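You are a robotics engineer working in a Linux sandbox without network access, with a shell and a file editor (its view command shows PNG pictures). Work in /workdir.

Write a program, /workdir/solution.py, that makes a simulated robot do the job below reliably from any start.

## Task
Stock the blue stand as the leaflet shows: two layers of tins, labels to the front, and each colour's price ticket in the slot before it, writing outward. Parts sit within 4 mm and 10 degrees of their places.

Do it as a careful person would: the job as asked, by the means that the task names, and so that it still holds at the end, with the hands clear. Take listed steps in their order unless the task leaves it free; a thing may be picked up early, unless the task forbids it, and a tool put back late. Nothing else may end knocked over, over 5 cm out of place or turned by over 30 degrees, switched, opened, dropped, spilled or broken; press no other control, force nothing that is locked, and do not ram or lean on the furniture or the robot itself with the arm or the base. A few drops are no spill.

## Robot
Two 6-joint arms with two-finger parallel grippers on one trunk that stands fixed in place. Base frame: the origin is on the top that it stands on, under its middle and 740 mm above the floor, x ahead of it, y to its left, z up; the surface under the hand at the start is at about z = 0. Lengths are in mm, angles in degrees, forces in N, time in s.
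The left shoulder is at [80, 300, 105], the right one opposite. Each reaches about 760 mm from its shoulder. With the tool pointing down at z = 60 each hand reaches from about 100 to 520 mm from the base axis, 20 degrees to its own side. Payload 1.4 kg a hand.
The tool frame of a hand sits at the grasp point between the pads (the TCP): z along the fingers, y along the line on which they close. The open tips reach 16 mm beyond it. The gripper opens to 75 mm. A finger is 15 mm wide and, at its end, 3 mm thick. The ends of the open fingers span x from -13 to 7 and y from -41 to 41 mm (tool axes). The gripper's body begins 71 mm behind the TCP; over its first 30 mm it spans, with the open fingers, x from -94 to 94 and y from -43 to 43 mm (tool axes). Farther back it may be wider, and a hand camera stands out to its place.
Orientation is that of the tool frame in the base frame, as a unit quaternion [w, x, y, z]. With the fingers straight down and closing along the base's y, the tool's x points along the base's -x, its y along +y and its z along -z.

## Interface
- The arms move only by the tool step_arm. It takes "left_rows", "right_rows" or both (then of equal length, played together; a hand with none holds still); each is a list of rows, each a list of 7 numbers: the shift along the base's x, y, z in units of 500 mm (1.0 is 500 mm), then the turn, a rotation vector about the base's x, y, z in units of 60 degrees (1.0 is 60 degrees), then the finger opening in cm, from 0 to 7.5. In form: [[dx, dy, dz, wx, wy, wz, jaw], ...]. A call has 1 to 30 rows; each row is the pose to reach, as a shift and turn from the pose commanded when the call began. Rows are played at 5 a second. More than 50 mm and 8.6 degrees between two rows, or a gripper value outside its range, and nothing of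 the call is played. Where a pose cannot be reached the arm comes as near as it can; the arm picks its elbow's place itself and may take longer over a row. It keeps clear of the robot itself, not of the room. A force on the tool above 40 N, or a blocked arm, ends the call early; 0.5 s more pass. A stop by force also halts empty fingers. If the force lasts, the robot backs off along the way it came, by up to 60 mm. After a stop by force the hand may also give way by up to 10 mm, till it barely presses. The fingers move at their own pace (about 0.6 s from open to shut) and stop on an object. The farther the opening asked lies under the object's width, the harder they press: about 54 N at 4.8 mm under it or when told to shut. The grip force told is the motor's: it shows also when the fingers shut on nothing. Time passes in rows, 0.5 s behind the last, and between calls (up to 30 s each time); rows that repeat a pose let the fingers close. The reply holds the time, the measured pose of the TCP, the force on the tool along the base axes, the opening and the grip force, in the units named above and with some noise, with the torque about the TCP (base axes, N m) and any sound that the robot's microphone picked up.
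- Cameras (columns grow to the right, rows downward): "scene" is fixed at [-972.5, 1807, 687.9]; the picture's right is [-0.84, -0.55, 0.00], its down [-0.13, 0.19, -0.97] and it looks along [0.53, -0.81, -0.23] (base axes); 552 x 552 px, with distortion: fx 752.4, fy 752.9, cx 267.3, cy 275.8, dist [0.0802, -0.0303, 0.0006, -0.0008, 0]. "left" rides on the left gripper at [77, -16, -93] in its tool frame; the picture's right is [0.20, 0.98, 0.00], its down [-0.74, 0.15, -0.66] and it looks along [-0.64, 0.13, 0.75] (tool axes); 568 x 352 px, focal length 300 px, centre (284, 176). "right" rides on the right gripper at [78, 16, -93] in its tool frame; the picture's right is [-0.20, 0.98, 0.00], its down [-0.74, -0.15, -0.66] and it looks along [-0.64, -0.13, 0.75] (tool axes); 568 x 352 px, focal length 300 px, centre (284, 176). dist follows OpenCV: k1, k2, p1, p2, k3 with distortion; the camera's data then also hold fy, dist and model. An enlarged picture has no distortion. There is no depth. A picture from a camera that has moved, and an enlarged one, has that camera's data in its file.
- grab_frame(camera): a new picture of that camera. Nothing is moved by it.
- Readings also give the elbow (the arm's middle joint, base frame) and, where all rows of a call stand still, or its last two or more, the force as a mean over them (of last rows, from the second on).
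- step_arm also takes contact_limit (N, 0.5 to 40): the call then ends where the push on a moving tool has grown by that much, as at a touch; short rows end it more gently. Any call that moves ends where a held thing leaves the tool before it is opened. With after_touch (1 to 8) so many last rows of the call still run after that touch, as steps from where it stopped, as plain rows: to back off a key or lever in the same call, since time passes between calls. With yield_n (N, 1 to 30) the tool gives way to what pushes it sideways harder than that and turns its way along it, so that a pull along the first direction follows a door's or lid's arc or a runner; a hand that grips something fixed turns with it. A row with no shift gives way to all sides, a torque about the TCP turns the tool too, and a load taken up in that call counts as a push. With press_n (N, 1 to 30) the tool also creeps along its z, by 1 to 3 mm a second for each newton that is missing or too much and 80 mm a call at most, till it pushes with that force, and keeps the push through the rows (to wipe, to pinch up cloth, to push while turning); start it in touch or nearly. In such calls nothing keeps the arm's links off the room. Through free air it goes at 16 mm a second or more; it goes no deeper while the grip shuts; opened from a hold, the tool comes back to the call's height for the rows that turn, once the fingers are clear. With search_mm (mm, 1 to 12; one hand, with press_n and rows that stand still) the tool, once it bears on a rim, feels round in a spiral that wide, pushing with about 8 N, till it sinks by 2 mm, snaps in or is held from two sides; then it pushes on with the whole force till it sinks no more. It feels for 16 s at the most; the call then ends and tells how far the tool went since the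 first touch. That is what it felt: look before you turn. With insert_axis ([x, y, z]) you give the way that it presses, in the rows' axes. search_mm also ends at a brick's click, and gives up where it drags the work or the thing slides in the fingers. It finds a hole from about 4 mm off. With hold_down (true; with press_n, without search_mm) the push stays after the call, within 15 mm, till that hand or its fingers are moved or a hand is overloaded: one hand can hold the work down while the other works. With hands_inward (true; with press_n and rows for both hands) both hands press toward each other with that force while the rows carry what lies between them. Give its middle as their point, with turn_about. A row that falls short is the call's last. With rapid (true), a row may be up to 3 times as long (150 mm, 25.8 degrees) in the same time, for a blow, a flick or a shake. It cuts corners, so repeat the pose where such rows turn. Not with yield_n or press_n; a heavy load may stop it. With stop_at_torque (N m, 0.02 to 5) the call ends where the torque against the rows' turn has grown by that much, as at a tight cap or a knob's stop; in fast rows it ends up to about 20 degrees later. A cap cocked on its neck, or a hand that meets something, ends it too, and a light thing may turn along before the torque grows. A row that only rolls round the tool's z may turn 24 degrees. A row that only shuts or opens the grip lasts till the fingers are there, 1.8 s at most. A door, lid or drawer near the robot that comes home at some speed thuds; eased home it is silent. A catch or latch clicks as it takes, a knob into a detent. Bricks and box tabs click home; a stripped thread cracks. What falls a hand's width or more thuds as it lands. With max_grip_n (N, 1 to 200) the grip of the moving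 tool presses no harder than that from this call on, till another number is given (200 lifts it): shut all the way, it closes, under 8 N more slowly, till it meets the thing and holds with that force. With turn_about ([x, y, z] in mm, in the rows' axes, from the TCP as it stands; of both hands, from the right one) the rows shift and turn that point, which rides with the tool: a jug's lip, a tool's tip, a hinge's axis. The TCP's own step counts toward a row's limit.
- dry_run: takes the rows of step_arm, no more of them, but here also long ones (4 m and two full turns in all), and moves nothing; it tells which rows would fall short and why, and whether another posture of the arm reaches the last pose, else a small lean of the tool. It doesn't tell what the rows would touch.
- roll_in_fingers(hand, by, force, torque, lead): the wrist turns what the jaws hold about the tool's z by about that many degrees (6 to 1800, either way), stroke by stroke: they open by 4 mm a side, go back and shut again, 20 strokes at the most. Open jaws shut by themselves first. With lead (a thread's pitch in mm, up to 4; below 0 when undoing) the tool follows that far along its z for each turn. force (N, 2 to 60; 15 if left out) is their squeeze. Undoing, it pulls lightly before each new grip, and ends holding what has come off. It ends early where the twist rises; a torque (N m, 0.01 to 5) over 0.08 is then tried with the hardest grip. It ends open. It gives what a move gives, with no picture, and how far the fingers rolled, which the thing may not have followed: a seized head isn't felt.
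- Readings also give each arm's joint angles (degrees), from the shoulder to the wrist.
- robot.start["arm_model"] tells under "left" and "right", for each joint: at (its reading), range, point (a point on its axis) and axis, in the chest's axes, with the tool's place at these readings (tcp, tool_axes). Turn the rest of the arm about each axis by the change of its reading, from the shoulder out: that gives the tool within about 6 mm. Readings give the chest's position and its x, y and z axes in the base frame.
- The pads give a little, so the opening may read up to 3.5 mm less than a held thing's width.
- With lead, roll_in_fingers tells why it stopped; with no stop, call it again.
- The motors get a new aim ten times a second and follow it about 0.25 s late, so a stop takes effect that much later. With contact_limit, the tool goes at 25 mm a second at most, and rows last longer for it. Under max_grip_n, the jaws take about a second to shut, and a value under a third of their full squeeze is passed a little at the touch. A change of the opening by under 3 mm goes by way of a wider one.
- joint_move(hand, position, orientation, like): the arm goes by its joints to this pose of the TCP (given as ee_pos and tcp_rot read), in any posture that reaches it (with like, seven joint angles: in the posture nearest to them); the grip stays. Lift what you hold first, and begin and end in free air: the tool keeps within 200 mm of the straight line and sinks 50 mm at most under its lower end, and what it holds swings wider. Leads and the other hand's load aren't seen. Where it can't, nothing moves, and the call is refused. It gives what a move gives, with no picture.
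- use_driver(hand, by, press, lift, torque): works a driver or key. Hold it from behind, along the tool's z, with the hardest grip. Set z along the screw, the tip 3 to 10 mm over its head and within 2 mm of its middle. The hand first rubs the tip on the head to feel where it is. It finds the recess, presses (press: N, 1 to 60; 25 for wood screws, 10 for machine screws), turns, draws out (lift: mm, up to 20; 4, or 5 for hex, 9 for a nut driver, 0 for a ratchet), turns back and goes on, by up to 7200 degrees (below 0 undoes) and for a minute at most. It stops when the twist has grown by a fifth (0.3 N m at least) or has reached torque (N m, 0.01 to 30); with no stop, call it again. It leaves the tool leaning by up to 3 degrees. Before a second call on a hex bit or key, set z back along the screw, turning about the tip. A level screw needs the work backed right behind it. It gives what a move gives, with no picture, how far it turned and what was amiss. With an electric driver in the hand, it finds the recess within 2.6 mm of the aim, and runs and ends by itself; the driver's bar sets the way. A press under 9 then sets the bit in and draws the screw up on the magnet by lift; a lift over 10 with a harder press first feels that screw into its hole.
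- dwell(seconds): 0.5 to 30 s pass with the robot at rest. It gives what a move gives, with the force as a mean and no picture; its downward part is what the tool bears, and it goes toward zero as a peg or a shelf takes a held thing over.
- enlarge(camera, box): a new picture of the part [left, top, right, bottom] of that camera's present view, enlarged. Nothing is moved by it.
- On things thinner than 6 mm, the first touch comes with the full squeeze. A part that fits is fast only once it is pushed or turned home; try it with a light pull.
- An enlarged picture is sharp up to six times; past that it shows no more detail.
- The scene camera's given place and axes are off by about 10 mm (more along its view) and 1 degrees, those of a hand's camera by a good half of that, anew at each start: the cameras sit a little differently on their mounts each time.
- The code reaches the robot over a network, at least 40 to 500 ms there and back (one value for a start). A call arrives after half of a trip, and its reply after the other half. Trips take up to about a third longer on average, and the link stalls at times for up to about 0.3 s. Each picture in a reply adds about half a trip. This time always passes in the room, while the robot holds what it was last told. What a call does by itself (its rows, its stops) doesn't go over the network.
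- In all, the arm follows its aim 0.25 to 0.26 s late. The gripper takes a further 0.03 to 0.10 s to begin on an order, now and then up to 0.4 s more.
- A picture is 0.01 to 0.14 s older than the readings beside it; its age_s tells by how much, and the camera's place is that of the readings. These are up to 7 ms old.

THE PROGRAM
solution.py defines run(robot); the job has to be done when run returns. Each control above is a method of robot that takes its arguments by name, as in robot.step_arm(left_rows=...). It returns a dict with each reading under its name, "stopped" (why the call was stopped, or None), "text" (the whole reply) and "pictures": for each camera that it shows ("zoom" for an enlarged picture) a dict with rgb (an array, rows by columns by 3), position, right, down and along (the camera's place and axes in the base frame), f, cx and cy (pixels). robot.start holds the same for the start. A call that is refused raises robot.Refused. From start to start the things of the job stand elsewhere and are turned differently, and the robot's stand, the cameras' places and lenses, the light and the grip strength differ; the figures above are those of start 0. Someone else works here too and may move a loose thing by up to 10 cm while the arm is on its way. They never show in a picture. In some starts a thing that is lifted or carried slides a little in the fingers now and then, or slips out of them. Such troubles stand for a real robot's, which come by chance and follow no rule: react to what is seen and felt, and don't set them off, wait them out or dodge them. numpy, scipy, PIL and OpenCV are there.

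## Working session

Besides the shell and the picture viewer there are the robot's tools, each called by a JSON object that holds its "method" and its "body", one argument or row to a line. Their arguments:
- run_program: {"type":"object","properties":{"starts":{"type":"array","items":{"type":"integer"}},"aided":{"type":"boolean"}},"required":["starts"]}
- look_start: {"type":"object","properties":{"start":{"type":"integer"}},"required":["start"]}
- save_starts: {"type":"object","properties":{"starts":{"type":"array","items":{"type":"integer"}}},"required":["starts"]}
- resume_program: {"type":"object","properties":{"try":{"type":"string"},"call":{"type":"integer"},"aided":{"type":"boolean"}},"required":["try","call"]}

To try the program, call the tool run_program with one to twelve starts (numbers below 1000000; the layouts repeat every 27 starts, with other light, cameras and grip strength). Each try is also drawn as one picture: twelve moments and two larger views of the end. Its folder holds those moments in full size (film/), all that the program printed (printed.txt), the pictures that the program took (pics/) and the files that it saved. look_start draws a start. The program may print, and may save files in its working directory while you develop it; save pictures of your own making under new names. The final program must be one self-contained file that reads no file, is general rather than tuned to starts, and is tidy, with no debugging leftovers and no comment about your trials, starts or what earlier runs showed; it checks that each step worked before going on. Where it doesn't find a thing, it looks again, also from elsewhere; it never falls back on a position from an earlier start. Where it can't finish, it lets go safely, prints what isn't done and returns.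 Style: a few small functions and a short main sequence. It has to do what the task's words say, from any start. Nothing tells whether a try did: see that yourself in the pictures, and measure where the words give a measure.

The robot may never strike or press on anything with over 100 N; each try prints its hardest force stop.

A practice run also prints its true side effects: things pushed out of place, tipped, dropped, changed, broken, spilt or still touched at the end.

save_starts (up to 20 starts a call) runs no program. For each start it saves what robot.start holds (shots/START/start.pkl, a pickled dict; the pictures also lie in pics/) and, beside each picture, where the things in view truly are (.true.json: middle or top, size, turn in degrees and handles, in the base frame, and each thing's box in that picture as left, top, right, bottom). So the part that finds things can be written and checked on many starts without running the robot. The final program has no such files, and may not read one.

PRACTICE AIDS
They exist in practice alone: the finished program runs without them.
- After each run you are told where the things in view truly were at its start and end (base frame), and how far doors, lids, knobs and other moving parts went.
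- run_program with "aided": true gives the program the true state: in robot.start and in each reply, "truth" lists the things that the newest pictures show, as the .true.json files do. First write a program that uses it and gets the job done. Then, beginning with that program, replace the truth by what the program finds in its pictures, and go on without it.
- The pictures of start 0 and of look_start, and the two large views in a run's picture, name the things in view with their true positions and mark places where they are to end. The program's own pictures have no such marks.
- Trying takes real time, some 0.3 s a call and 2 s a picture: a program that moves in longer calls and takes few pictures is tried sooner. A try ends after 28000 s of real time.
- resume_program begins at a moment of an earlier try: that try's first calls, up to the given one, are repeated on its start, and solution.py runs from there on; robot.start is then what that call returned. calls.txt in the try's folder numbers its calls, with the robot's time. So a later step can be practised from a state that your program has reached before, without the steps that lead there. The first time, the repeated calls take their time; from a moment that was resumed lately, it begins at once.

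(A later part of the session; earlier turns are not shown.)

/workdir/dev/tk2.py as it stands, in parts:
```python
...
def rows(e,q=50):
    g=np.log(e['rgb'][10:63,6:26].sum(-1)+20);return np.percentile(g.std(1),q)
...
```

View /workdir/dev/a.png

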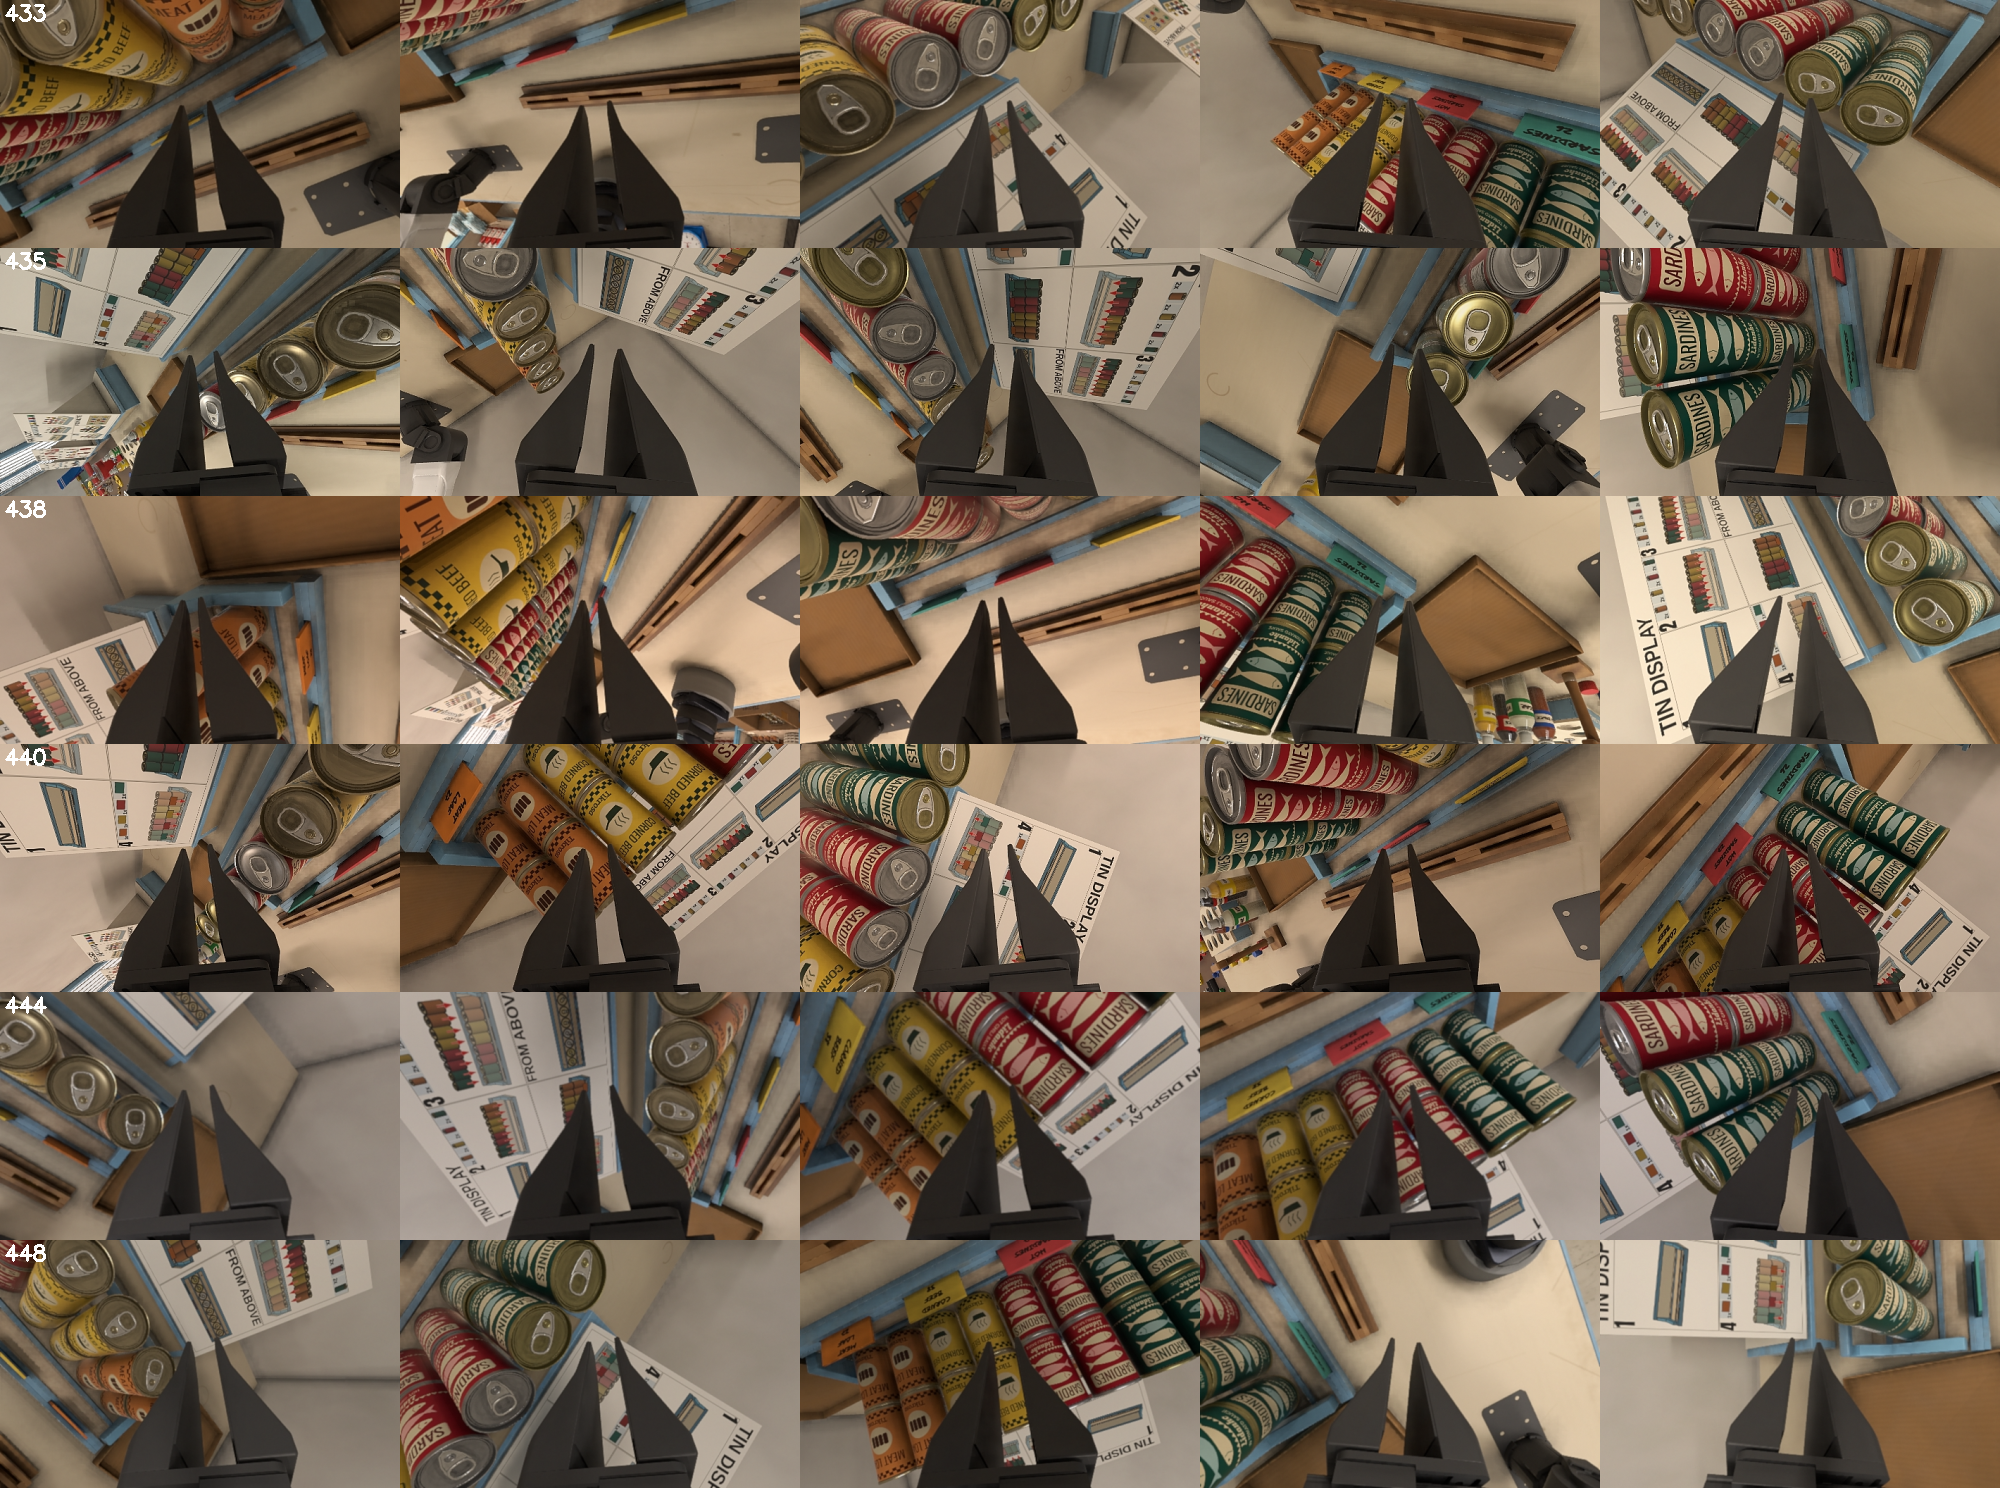

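View /workdir/dev/b.png

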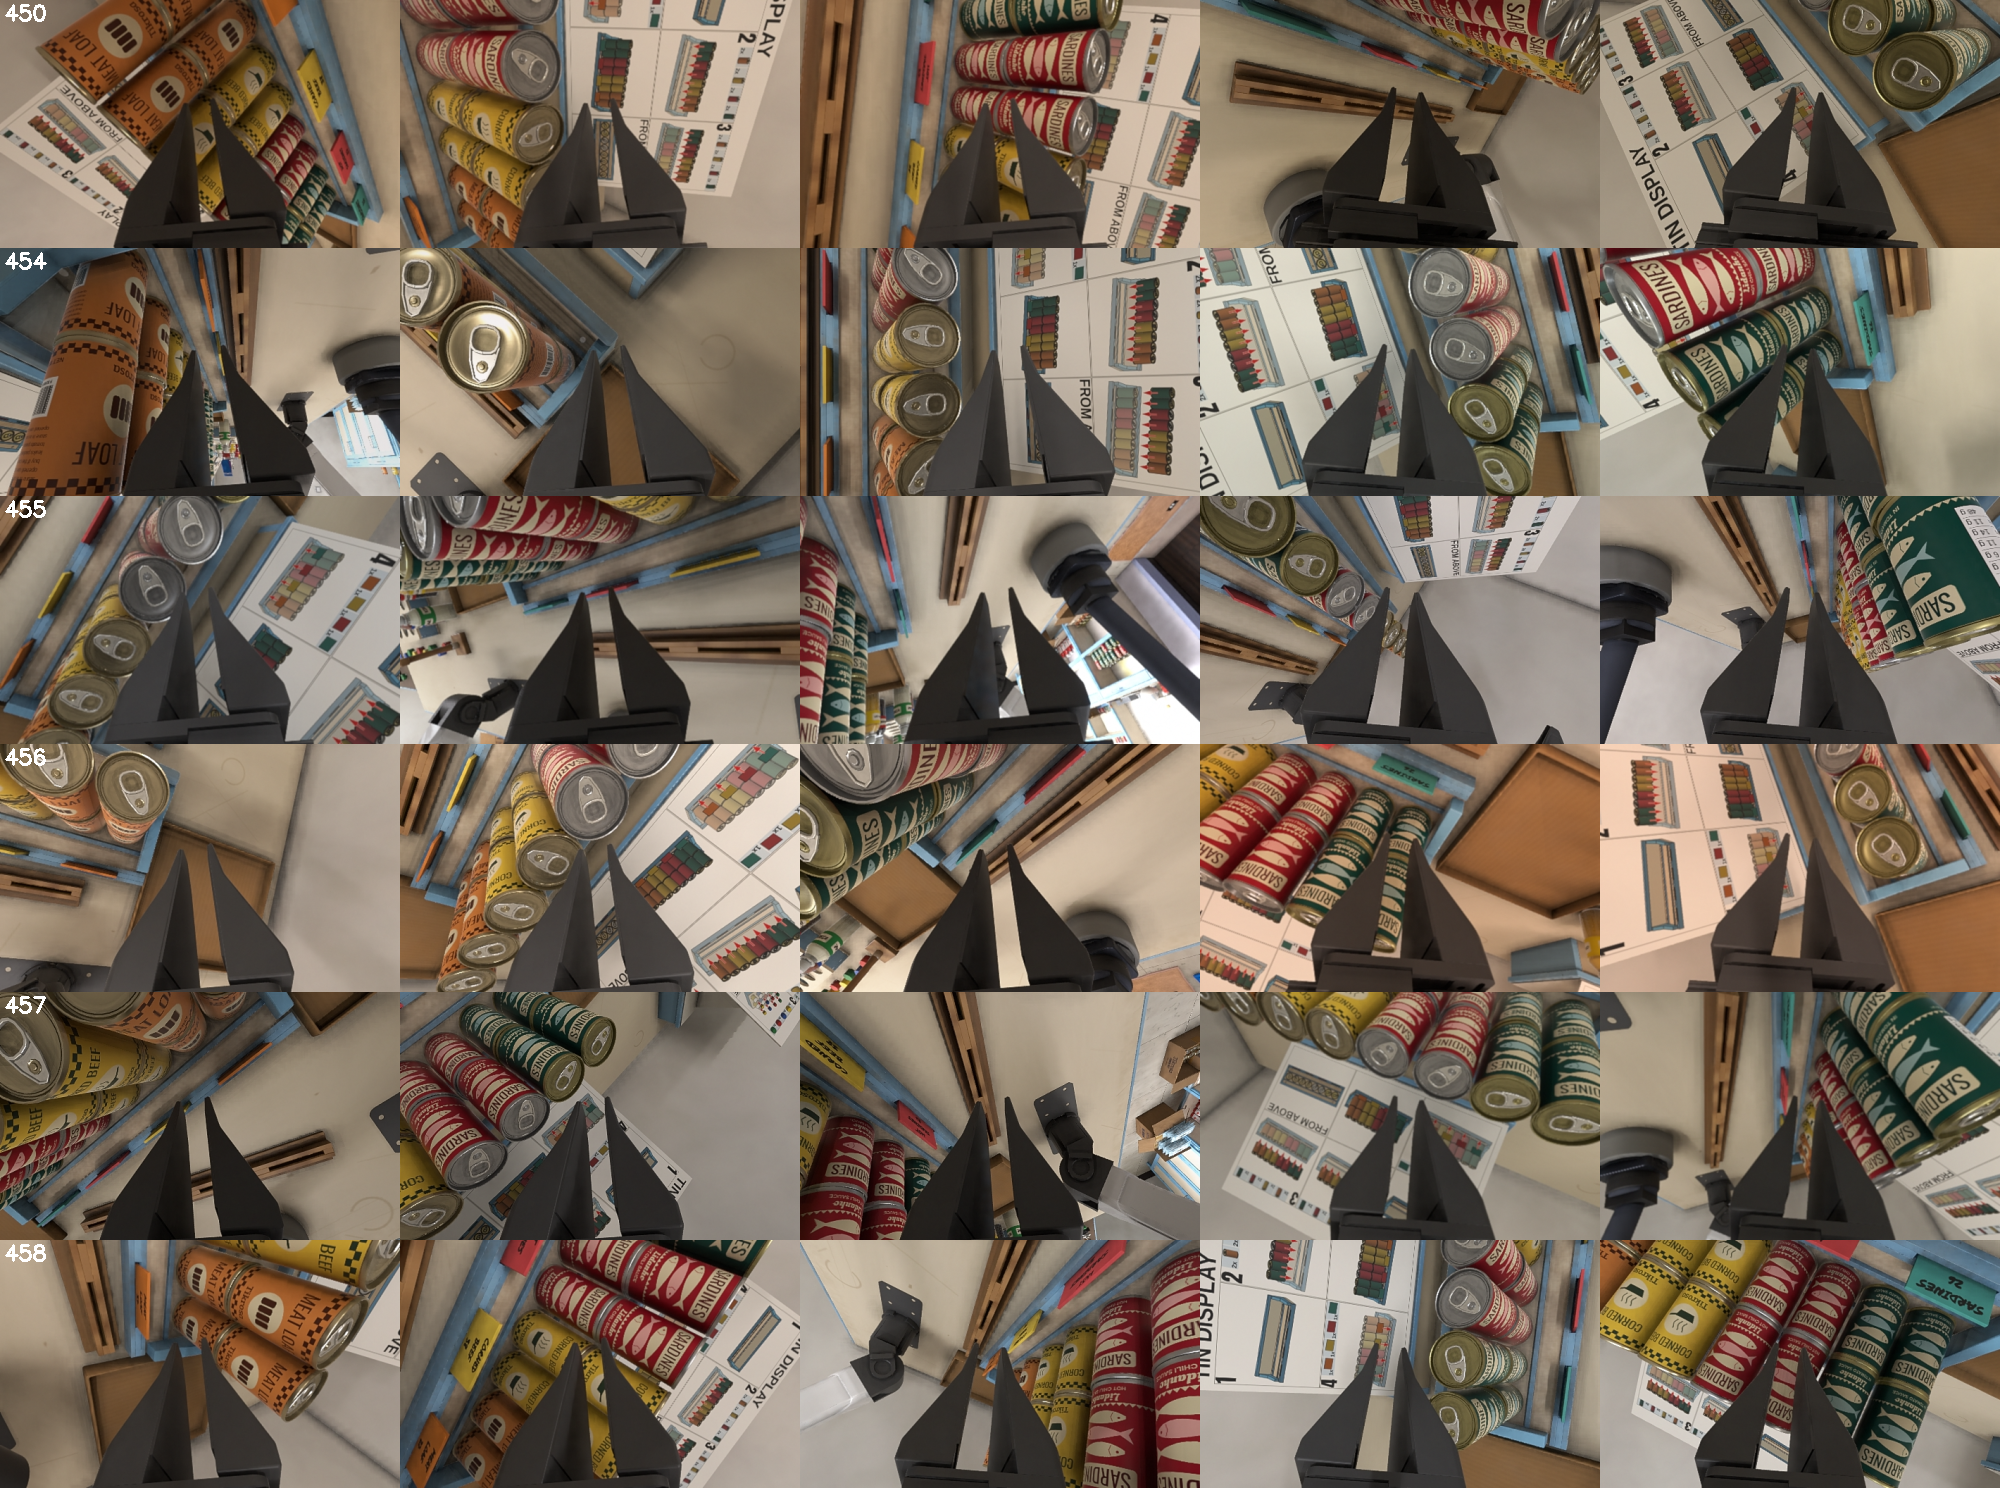

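```bash
cd /workdir; cat dev/ends2.py; python3 dev/ends2.py dev/a.png 10 5 runs/032_start4{33,35,38,40,44,48}; python3 dev/ends2.py dev/b.png 10 5 runs/032_start4{50,54,55,56,57,58}; ls runs/032_start450; for s in 450 455 438; do echo == $s; cat runs/032_start$s/printed.txt | head -30; done
```

```text
# pictures a..b from the end, in rows of 5
import sys,glob,os,cv2,numpy as np
out,a,b=sys.argv[1],int(sys.argv[2]),int(sys.argv[3]);rows=[]
for d in sys.argv[4:]:
    fs=sorted(glob.glob(d+'/pics/*.png'),key=lambda f:int(os.path.basename(f).split('_')[0]))[-a:-b]
    ims=[cv2.resize(cv2.imread(f),(400,248),interpolation=cv2.INTER_AREA) for f in fs]
    for im,f in zip(ims,fs): cv2.putText(im,d.split('start')[-1]+' '+os.path.basename(f)[:-4],(4,20),0,.6,(0,255,255),2)
    rows+=[np.hstack(ims[i:i+5]) for i in range(0,len(ims),5)]
cv2.imwrite(out,np.vstack(rows))
calls.txt
film
film.png
pics
printed.txt
solution.py
== 450
leave: it slipped out of the fingers
take: it slipped out of the fingers
== 455
take: it slipped out of the fingers
take: it slipped out of the fingers
== 438
take: something is in the way
```

View /workdir/dev/a.png

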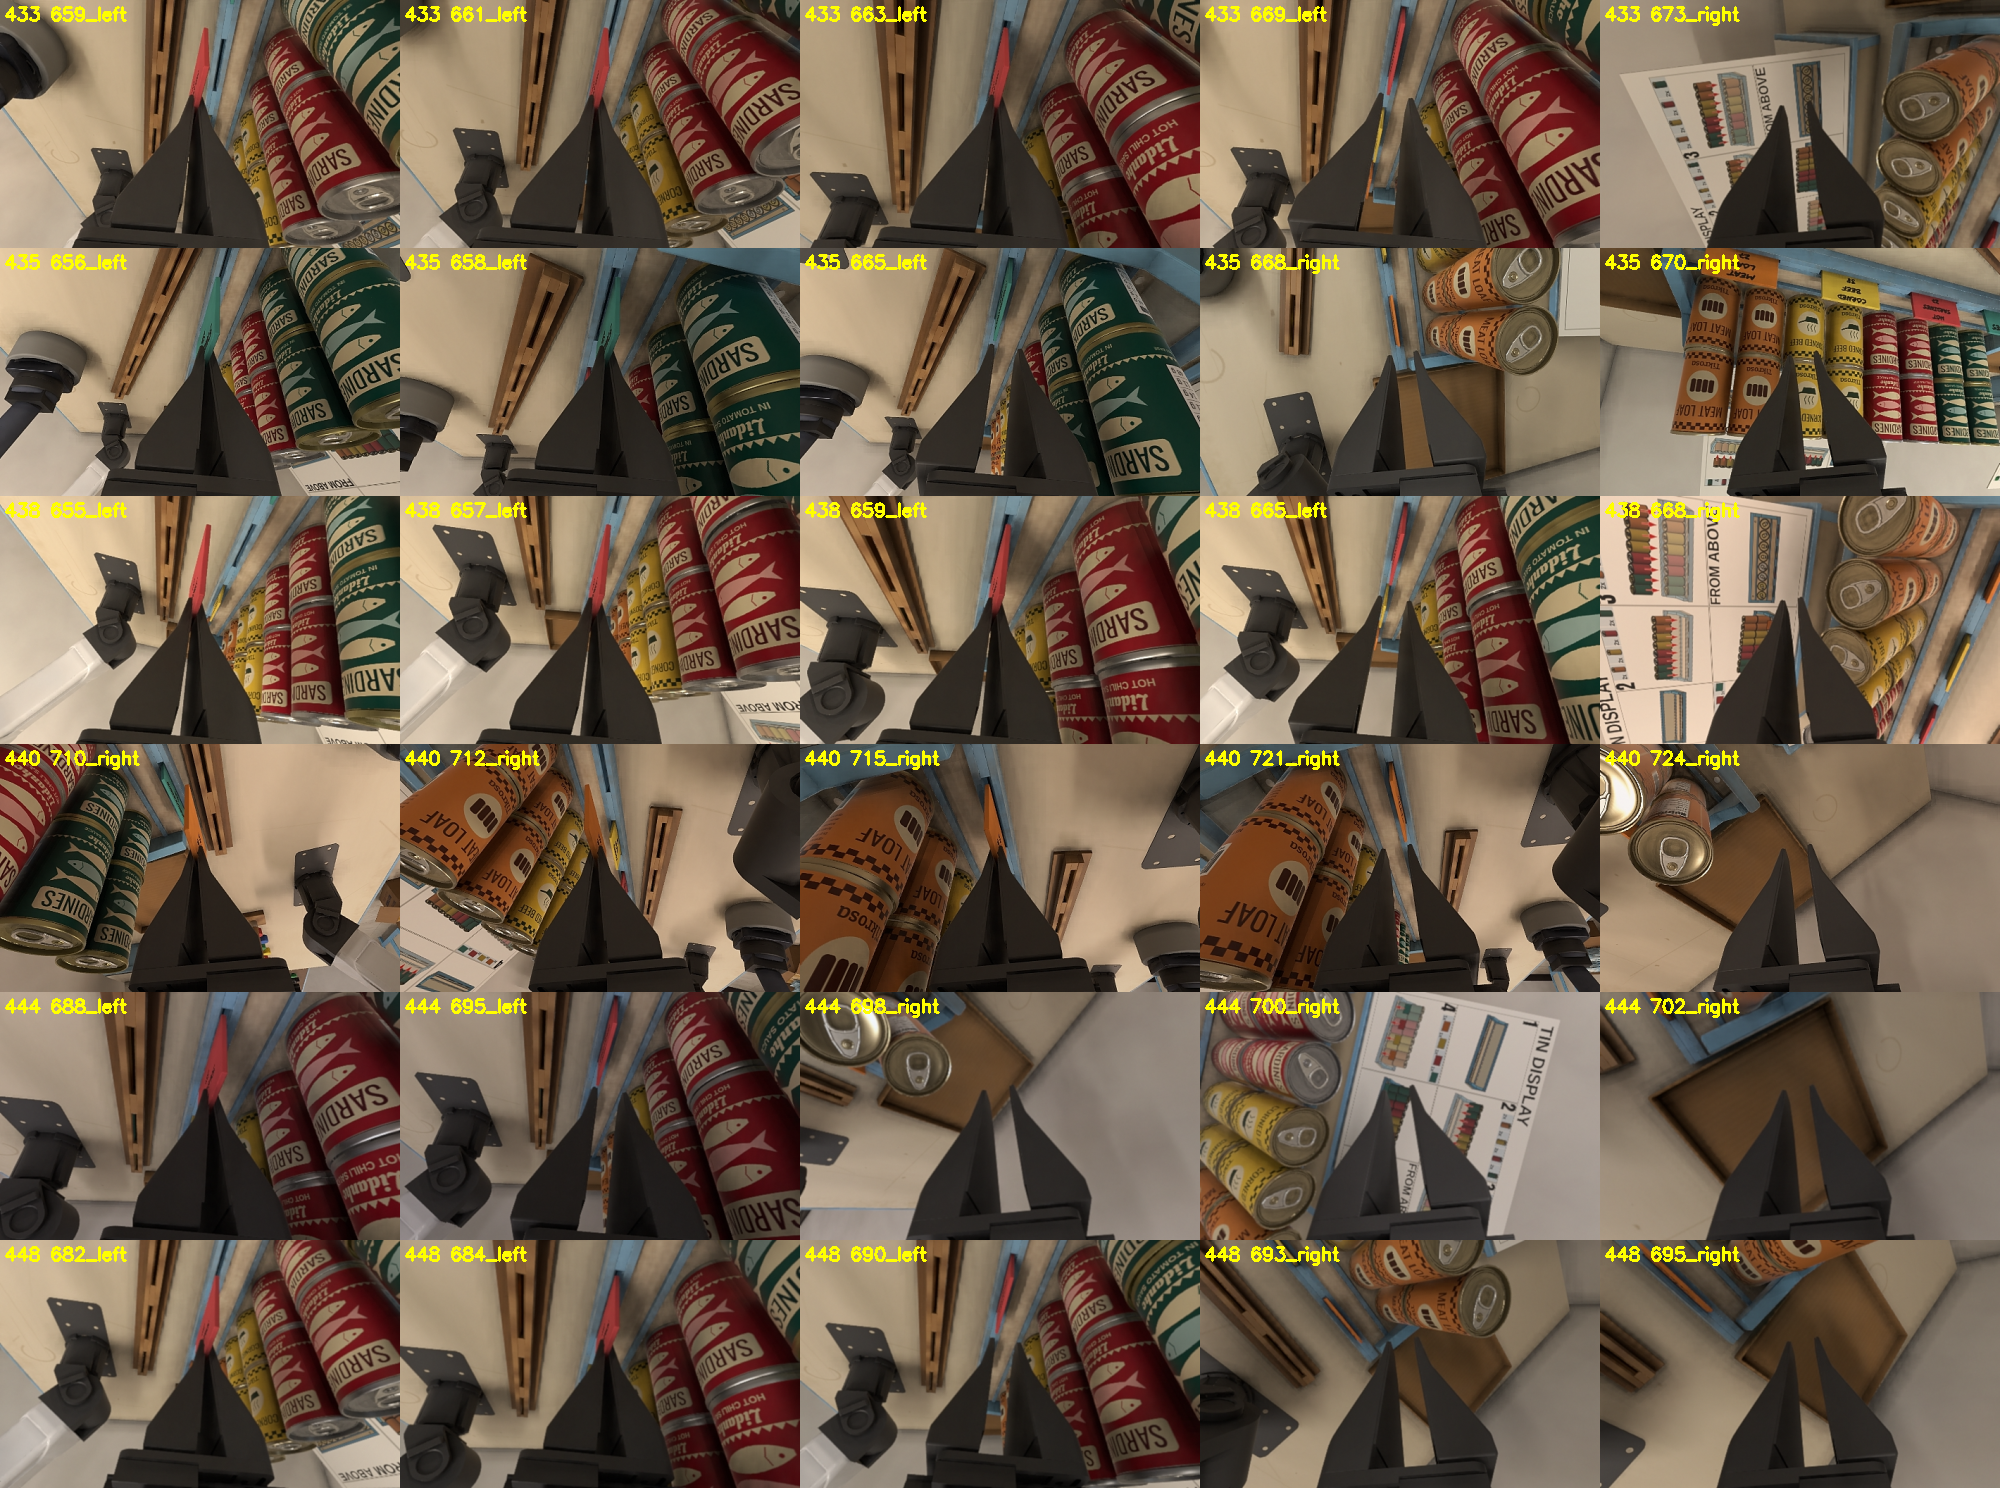

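View /workdir/dev/b.png

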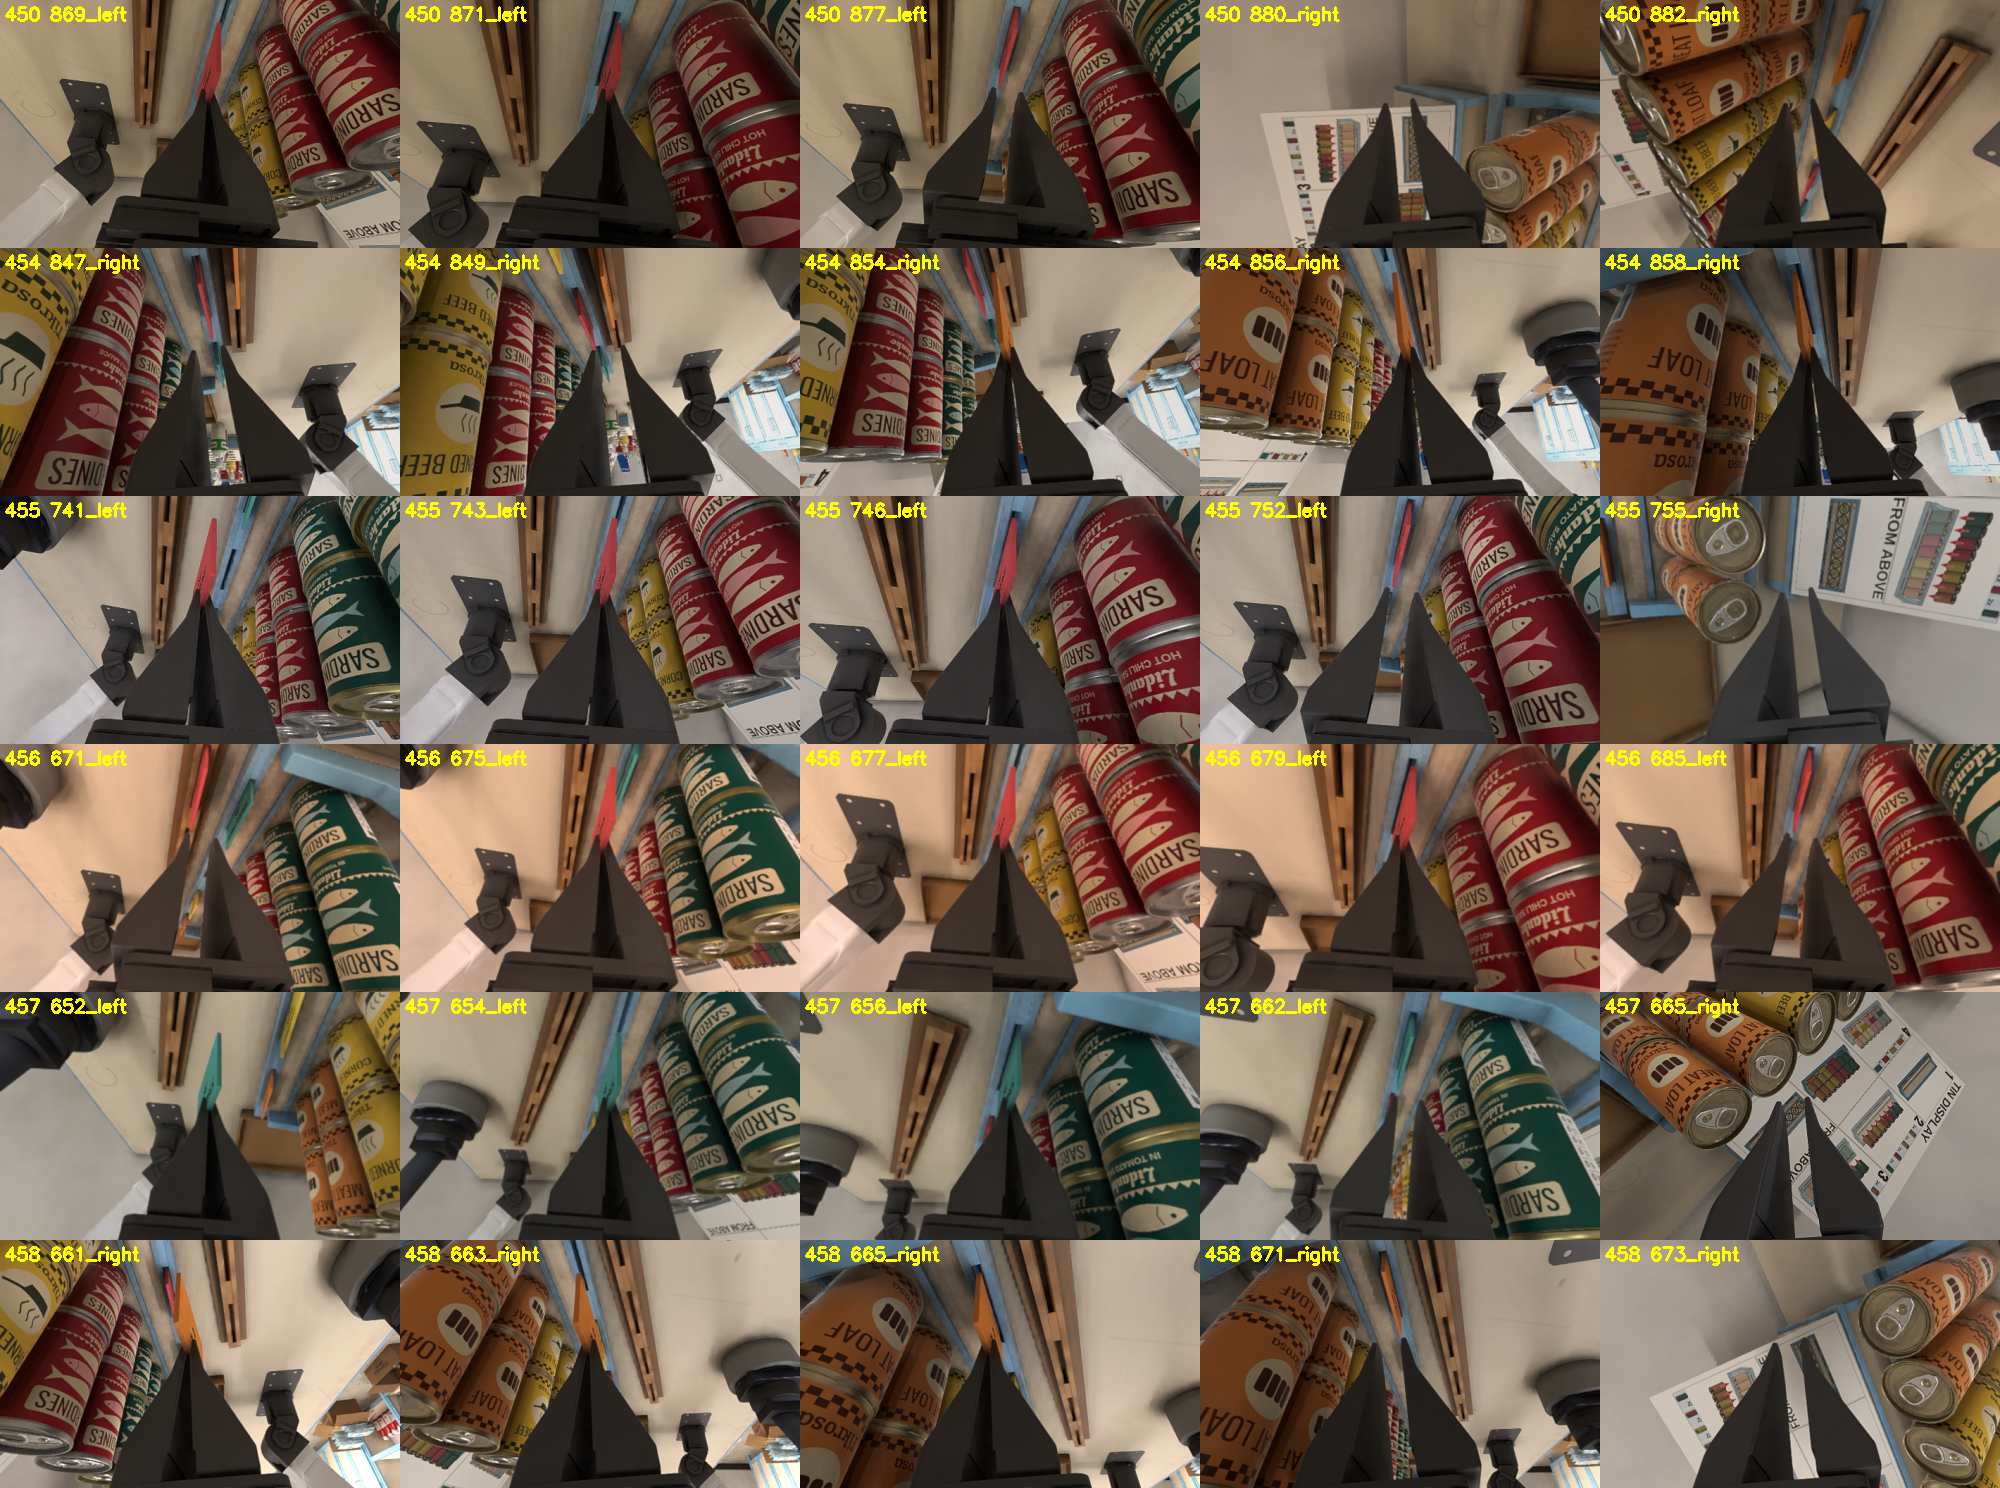

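```bash
cd /workdir; cat > dev/orange.py <<'E'
# pictures late in a try in which a plain orange patch (the ticket) is near the fingertips
import sys,glob,os,cv2,numpy as np
out=sys.argv[1];rows=[]
for d in sys.argv[2:]:
    fs=sorted(glob.glob(d+'/pics/*_left.png')+glob.glob(d+'/pics/*_right.png'),key=lambda f:int(os.path.basename(f).split('_')[0]))[-75:]
    got=[]
    for f in fs:
        im=cv2.imread(f);h=cv2.cvtColor(im,cv2.COLOR_BGR2HSV)
        m=((h[...,0]>=7)&(h[...,0]<=16)&(h[...,1]>175)&(h[...,2]>90))[40:160,255:320]
        if m.sum()>350: got.append((f,im))
    got=got[-6:]
    ims=[cv2.resize(im[20:190,200:370],(330,330),interpolation=cv2.INTER_CUBIC) for f,im in got]
    for im,(f,_) in zip(ims,got): cv2.putText(im,d.split('start')[-1]+' '+os.path.basename(f)[:-4],(4,20),0,.6,(0,255,255),2)
    ims+=[np.zeros((330,330,3),np.uint8)]*(6-len(ims));rows.append(np.hstack(ims))
cv2.imwrite(out,np.vstack(rows))
E
python3 dev/orange.py dev/a.png runs/032_start4{44,54,55,56,57}; head -5 runs/032_start450/calls.txt; for s in 450 455 438; do echo == $s; grep -n -i -E "left the|slip|thud|stopp|lost" runs/032_start$s/calls.txt | cut -c1-220 | head -20; done; grep -n "def take" -A48 solution.py; grep -n "def leave" -A30 solution.py
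```

```text
1 2.8 s step_arm
2 5.9 s step_arm
3 8.7 s step_arm
4 11.8 s step_arm
5 13.4 s step_arm
== 450
== 455
== 438
1261:    def take(self, arm, thing, hold):
1262-        """Look again from just above the thing; if all is as planned, grip it and lift it clear."""
1263-        before, loose = thing.at_rest(), self.loose()
1264-        arm.set_jaw(thing.OPENING)
1265-        self.go(arm, ways(arm, thing, before, hold, obstacles(arm, self.things, thing))[0][-1], self.things)
1266-        there = arm.tool
1267-        self.locate(arm, thing)
1268-        T = thing.at_rest()
1269-        if (thing not in self.things or self.loose() != loose or norm((arm.tool - there)[:3, 3]) > 15
1270-                or not type(thing)(thing.kind, T).near(before, 7, 10)):
1271-            return arm.shun(joints(arm.base, before @ hold))
1272-        arm.way_out, laden = ways(arm, thing, T, hold, obstacles(arm, self.things, thing))
1273-        arm.follow(arm.way_out[-2::-1], 10)
1274-        arm.settle(T @ hold, 1.8)
1275-        arm.opening, arm.origin = thing.OPENING, T
1276-        arm.set_jaw(0)
1277-        if abs(arm.gap - thing.WIDTH) > min(4, .6 * thing.WIDTH):
1278-            raise Trouble('the grip missed')
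1279-        if isinstance(thing, Tin) and not (thing.fallen or on_stand(T) or any(thing.near(V, 40) for V in self.vacated)):
1280-            self.vacated.append(T)
1281-        arm.held, arm.hold, arm.way_out = thing, thing.gripped(inv(T) @ arm.tool), laden
1282-        arm.withdraw()
1283-        self.check_hold(arm)
1284-
1285-    def check_hold(self, arm):
1286-        """See how the held thing lies in the fingers; if that is not as it was, it may have slid down."""
1287-        picture, thing = arm.snap(self.things), arm.held
1288-        expected, hidden = arm.tool @ inv(arm.hold), blockers(picture, self.things, thing)
1289-        fits = [(0, expected), (thing.fit(picture, expected, thing.HELD, hidden), thing.pose)]
1290-        if fits[1][0] < .65:
1291-            fits += [(thing.fit(picture, shift(z=-z) @ expected, 14 * thing.HELD, hidden) - .05, thing.pose) for z in (0, 16, 32)]
1292-        thing.pose = max(fits, key=lambda fit: fit[0])[1]
1293-        arm.hold = inv(thing.pose) @ arm.tool
1294-
1295-    def leave(self, arm, plan):
1296-        """Set the held thing down where the plan says, let go, and see where it and its neighbours came to rest."""
1297-        thing, solids, T = arm.held, obstacles(arm, self.things), None
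1298-        for _ in range(4):
1299-            earlier, T = T, plan.leaving(arm)
1300-            if earlier is not None and np.allclose(earlier, T):
1301-                break
1302-            self.go(arm, ways(arm, thing, T, arm.hold, solids)[1][-1], self.things)
1303-            self.check_hold(arm)
1304-        arm.way_out = ways(arm, thing, T, arm.hold, solids)[1]
1305-        arm.follow(arm.way_out[-2:1:-1], 12)
1306-        arm.settle(links(arm.base, arm.way_out[2])[-1], 2.5)
1307-        self.check_hold(arm)
1308-        (insert if isinstance(thing, Ticket) else set_down)(arm, T, shift(*thing.way_out(T, solids)[0]))
1309-        arm.way_out, arm.held, thing.pose = ways(arm, thing, T, arm.hold, solids)[0], None, T
1295:    def leave(self, arm, plan):
1296-        """Set the held thing down where the plan says, let go, and see where it and its neighbours came to rest."""
1297-        thing, solids, T = arm.held, obstacles(arm, self.things), None
1298-        for _ in range(4):
1299-            earlier, T = T, plan.leaving(arm)
1300-            if earlier is not None and np.allclose(earlier, T):
1301-                break
1302-            self.go(arm, ways(arm, thing, T, arm.hold, solids)[1][-1], self.things)
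1303-            self.check_hold(arm)
1304-        arm.way_out = ways(arm, thing, T, arm.hold, solids)[1]
1305-        arm.follow(arm.way_out[-2:1:-1], 12)
1306-        arm.settle(links(arm.base, arm.way_out[2])[-1], 2.5)
1307-        self.check_hold(arm)
1308-        (insert if isinstance(thing, Ticket) else set_down)(arm, T, shift(*thing.way_out(T, solids)[0]))
1309-        arm.way_out, arm.held, thing.pose = ways(arm, thing, T, arm.hold, solids)[0], None, T
1310-        arm.set_jaw(thing.OPENING)
1311-        arm.withdraw()
1312-        picture = self.locate(arm, thing)
1313-        for other in self.things:
1314-            if other is not thing and other.near(T, 70):
1315-                self.measure(picture, other, 60)
1316-
1317-    def put_back(self, arm):
1318-        """Set the held thing down where it was or where there is room; failing that, right below the hand."""
1319-        thing = arm.held
1320-        spots = [arm.origin] + self.free(thing, self.vacated * isinstance(thing, Tin))
1321-        plan = Plan(self.arms, thing, spots, np.zeros((len(spots), thing.TURNS)), self.things, 0)
1322-        for step in (self.leave, arm, plan), (self.leave, arm, plan), (let_go, arm):
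1323-            if arm.held:
1324-                self.attempt(*step)
1325-
```

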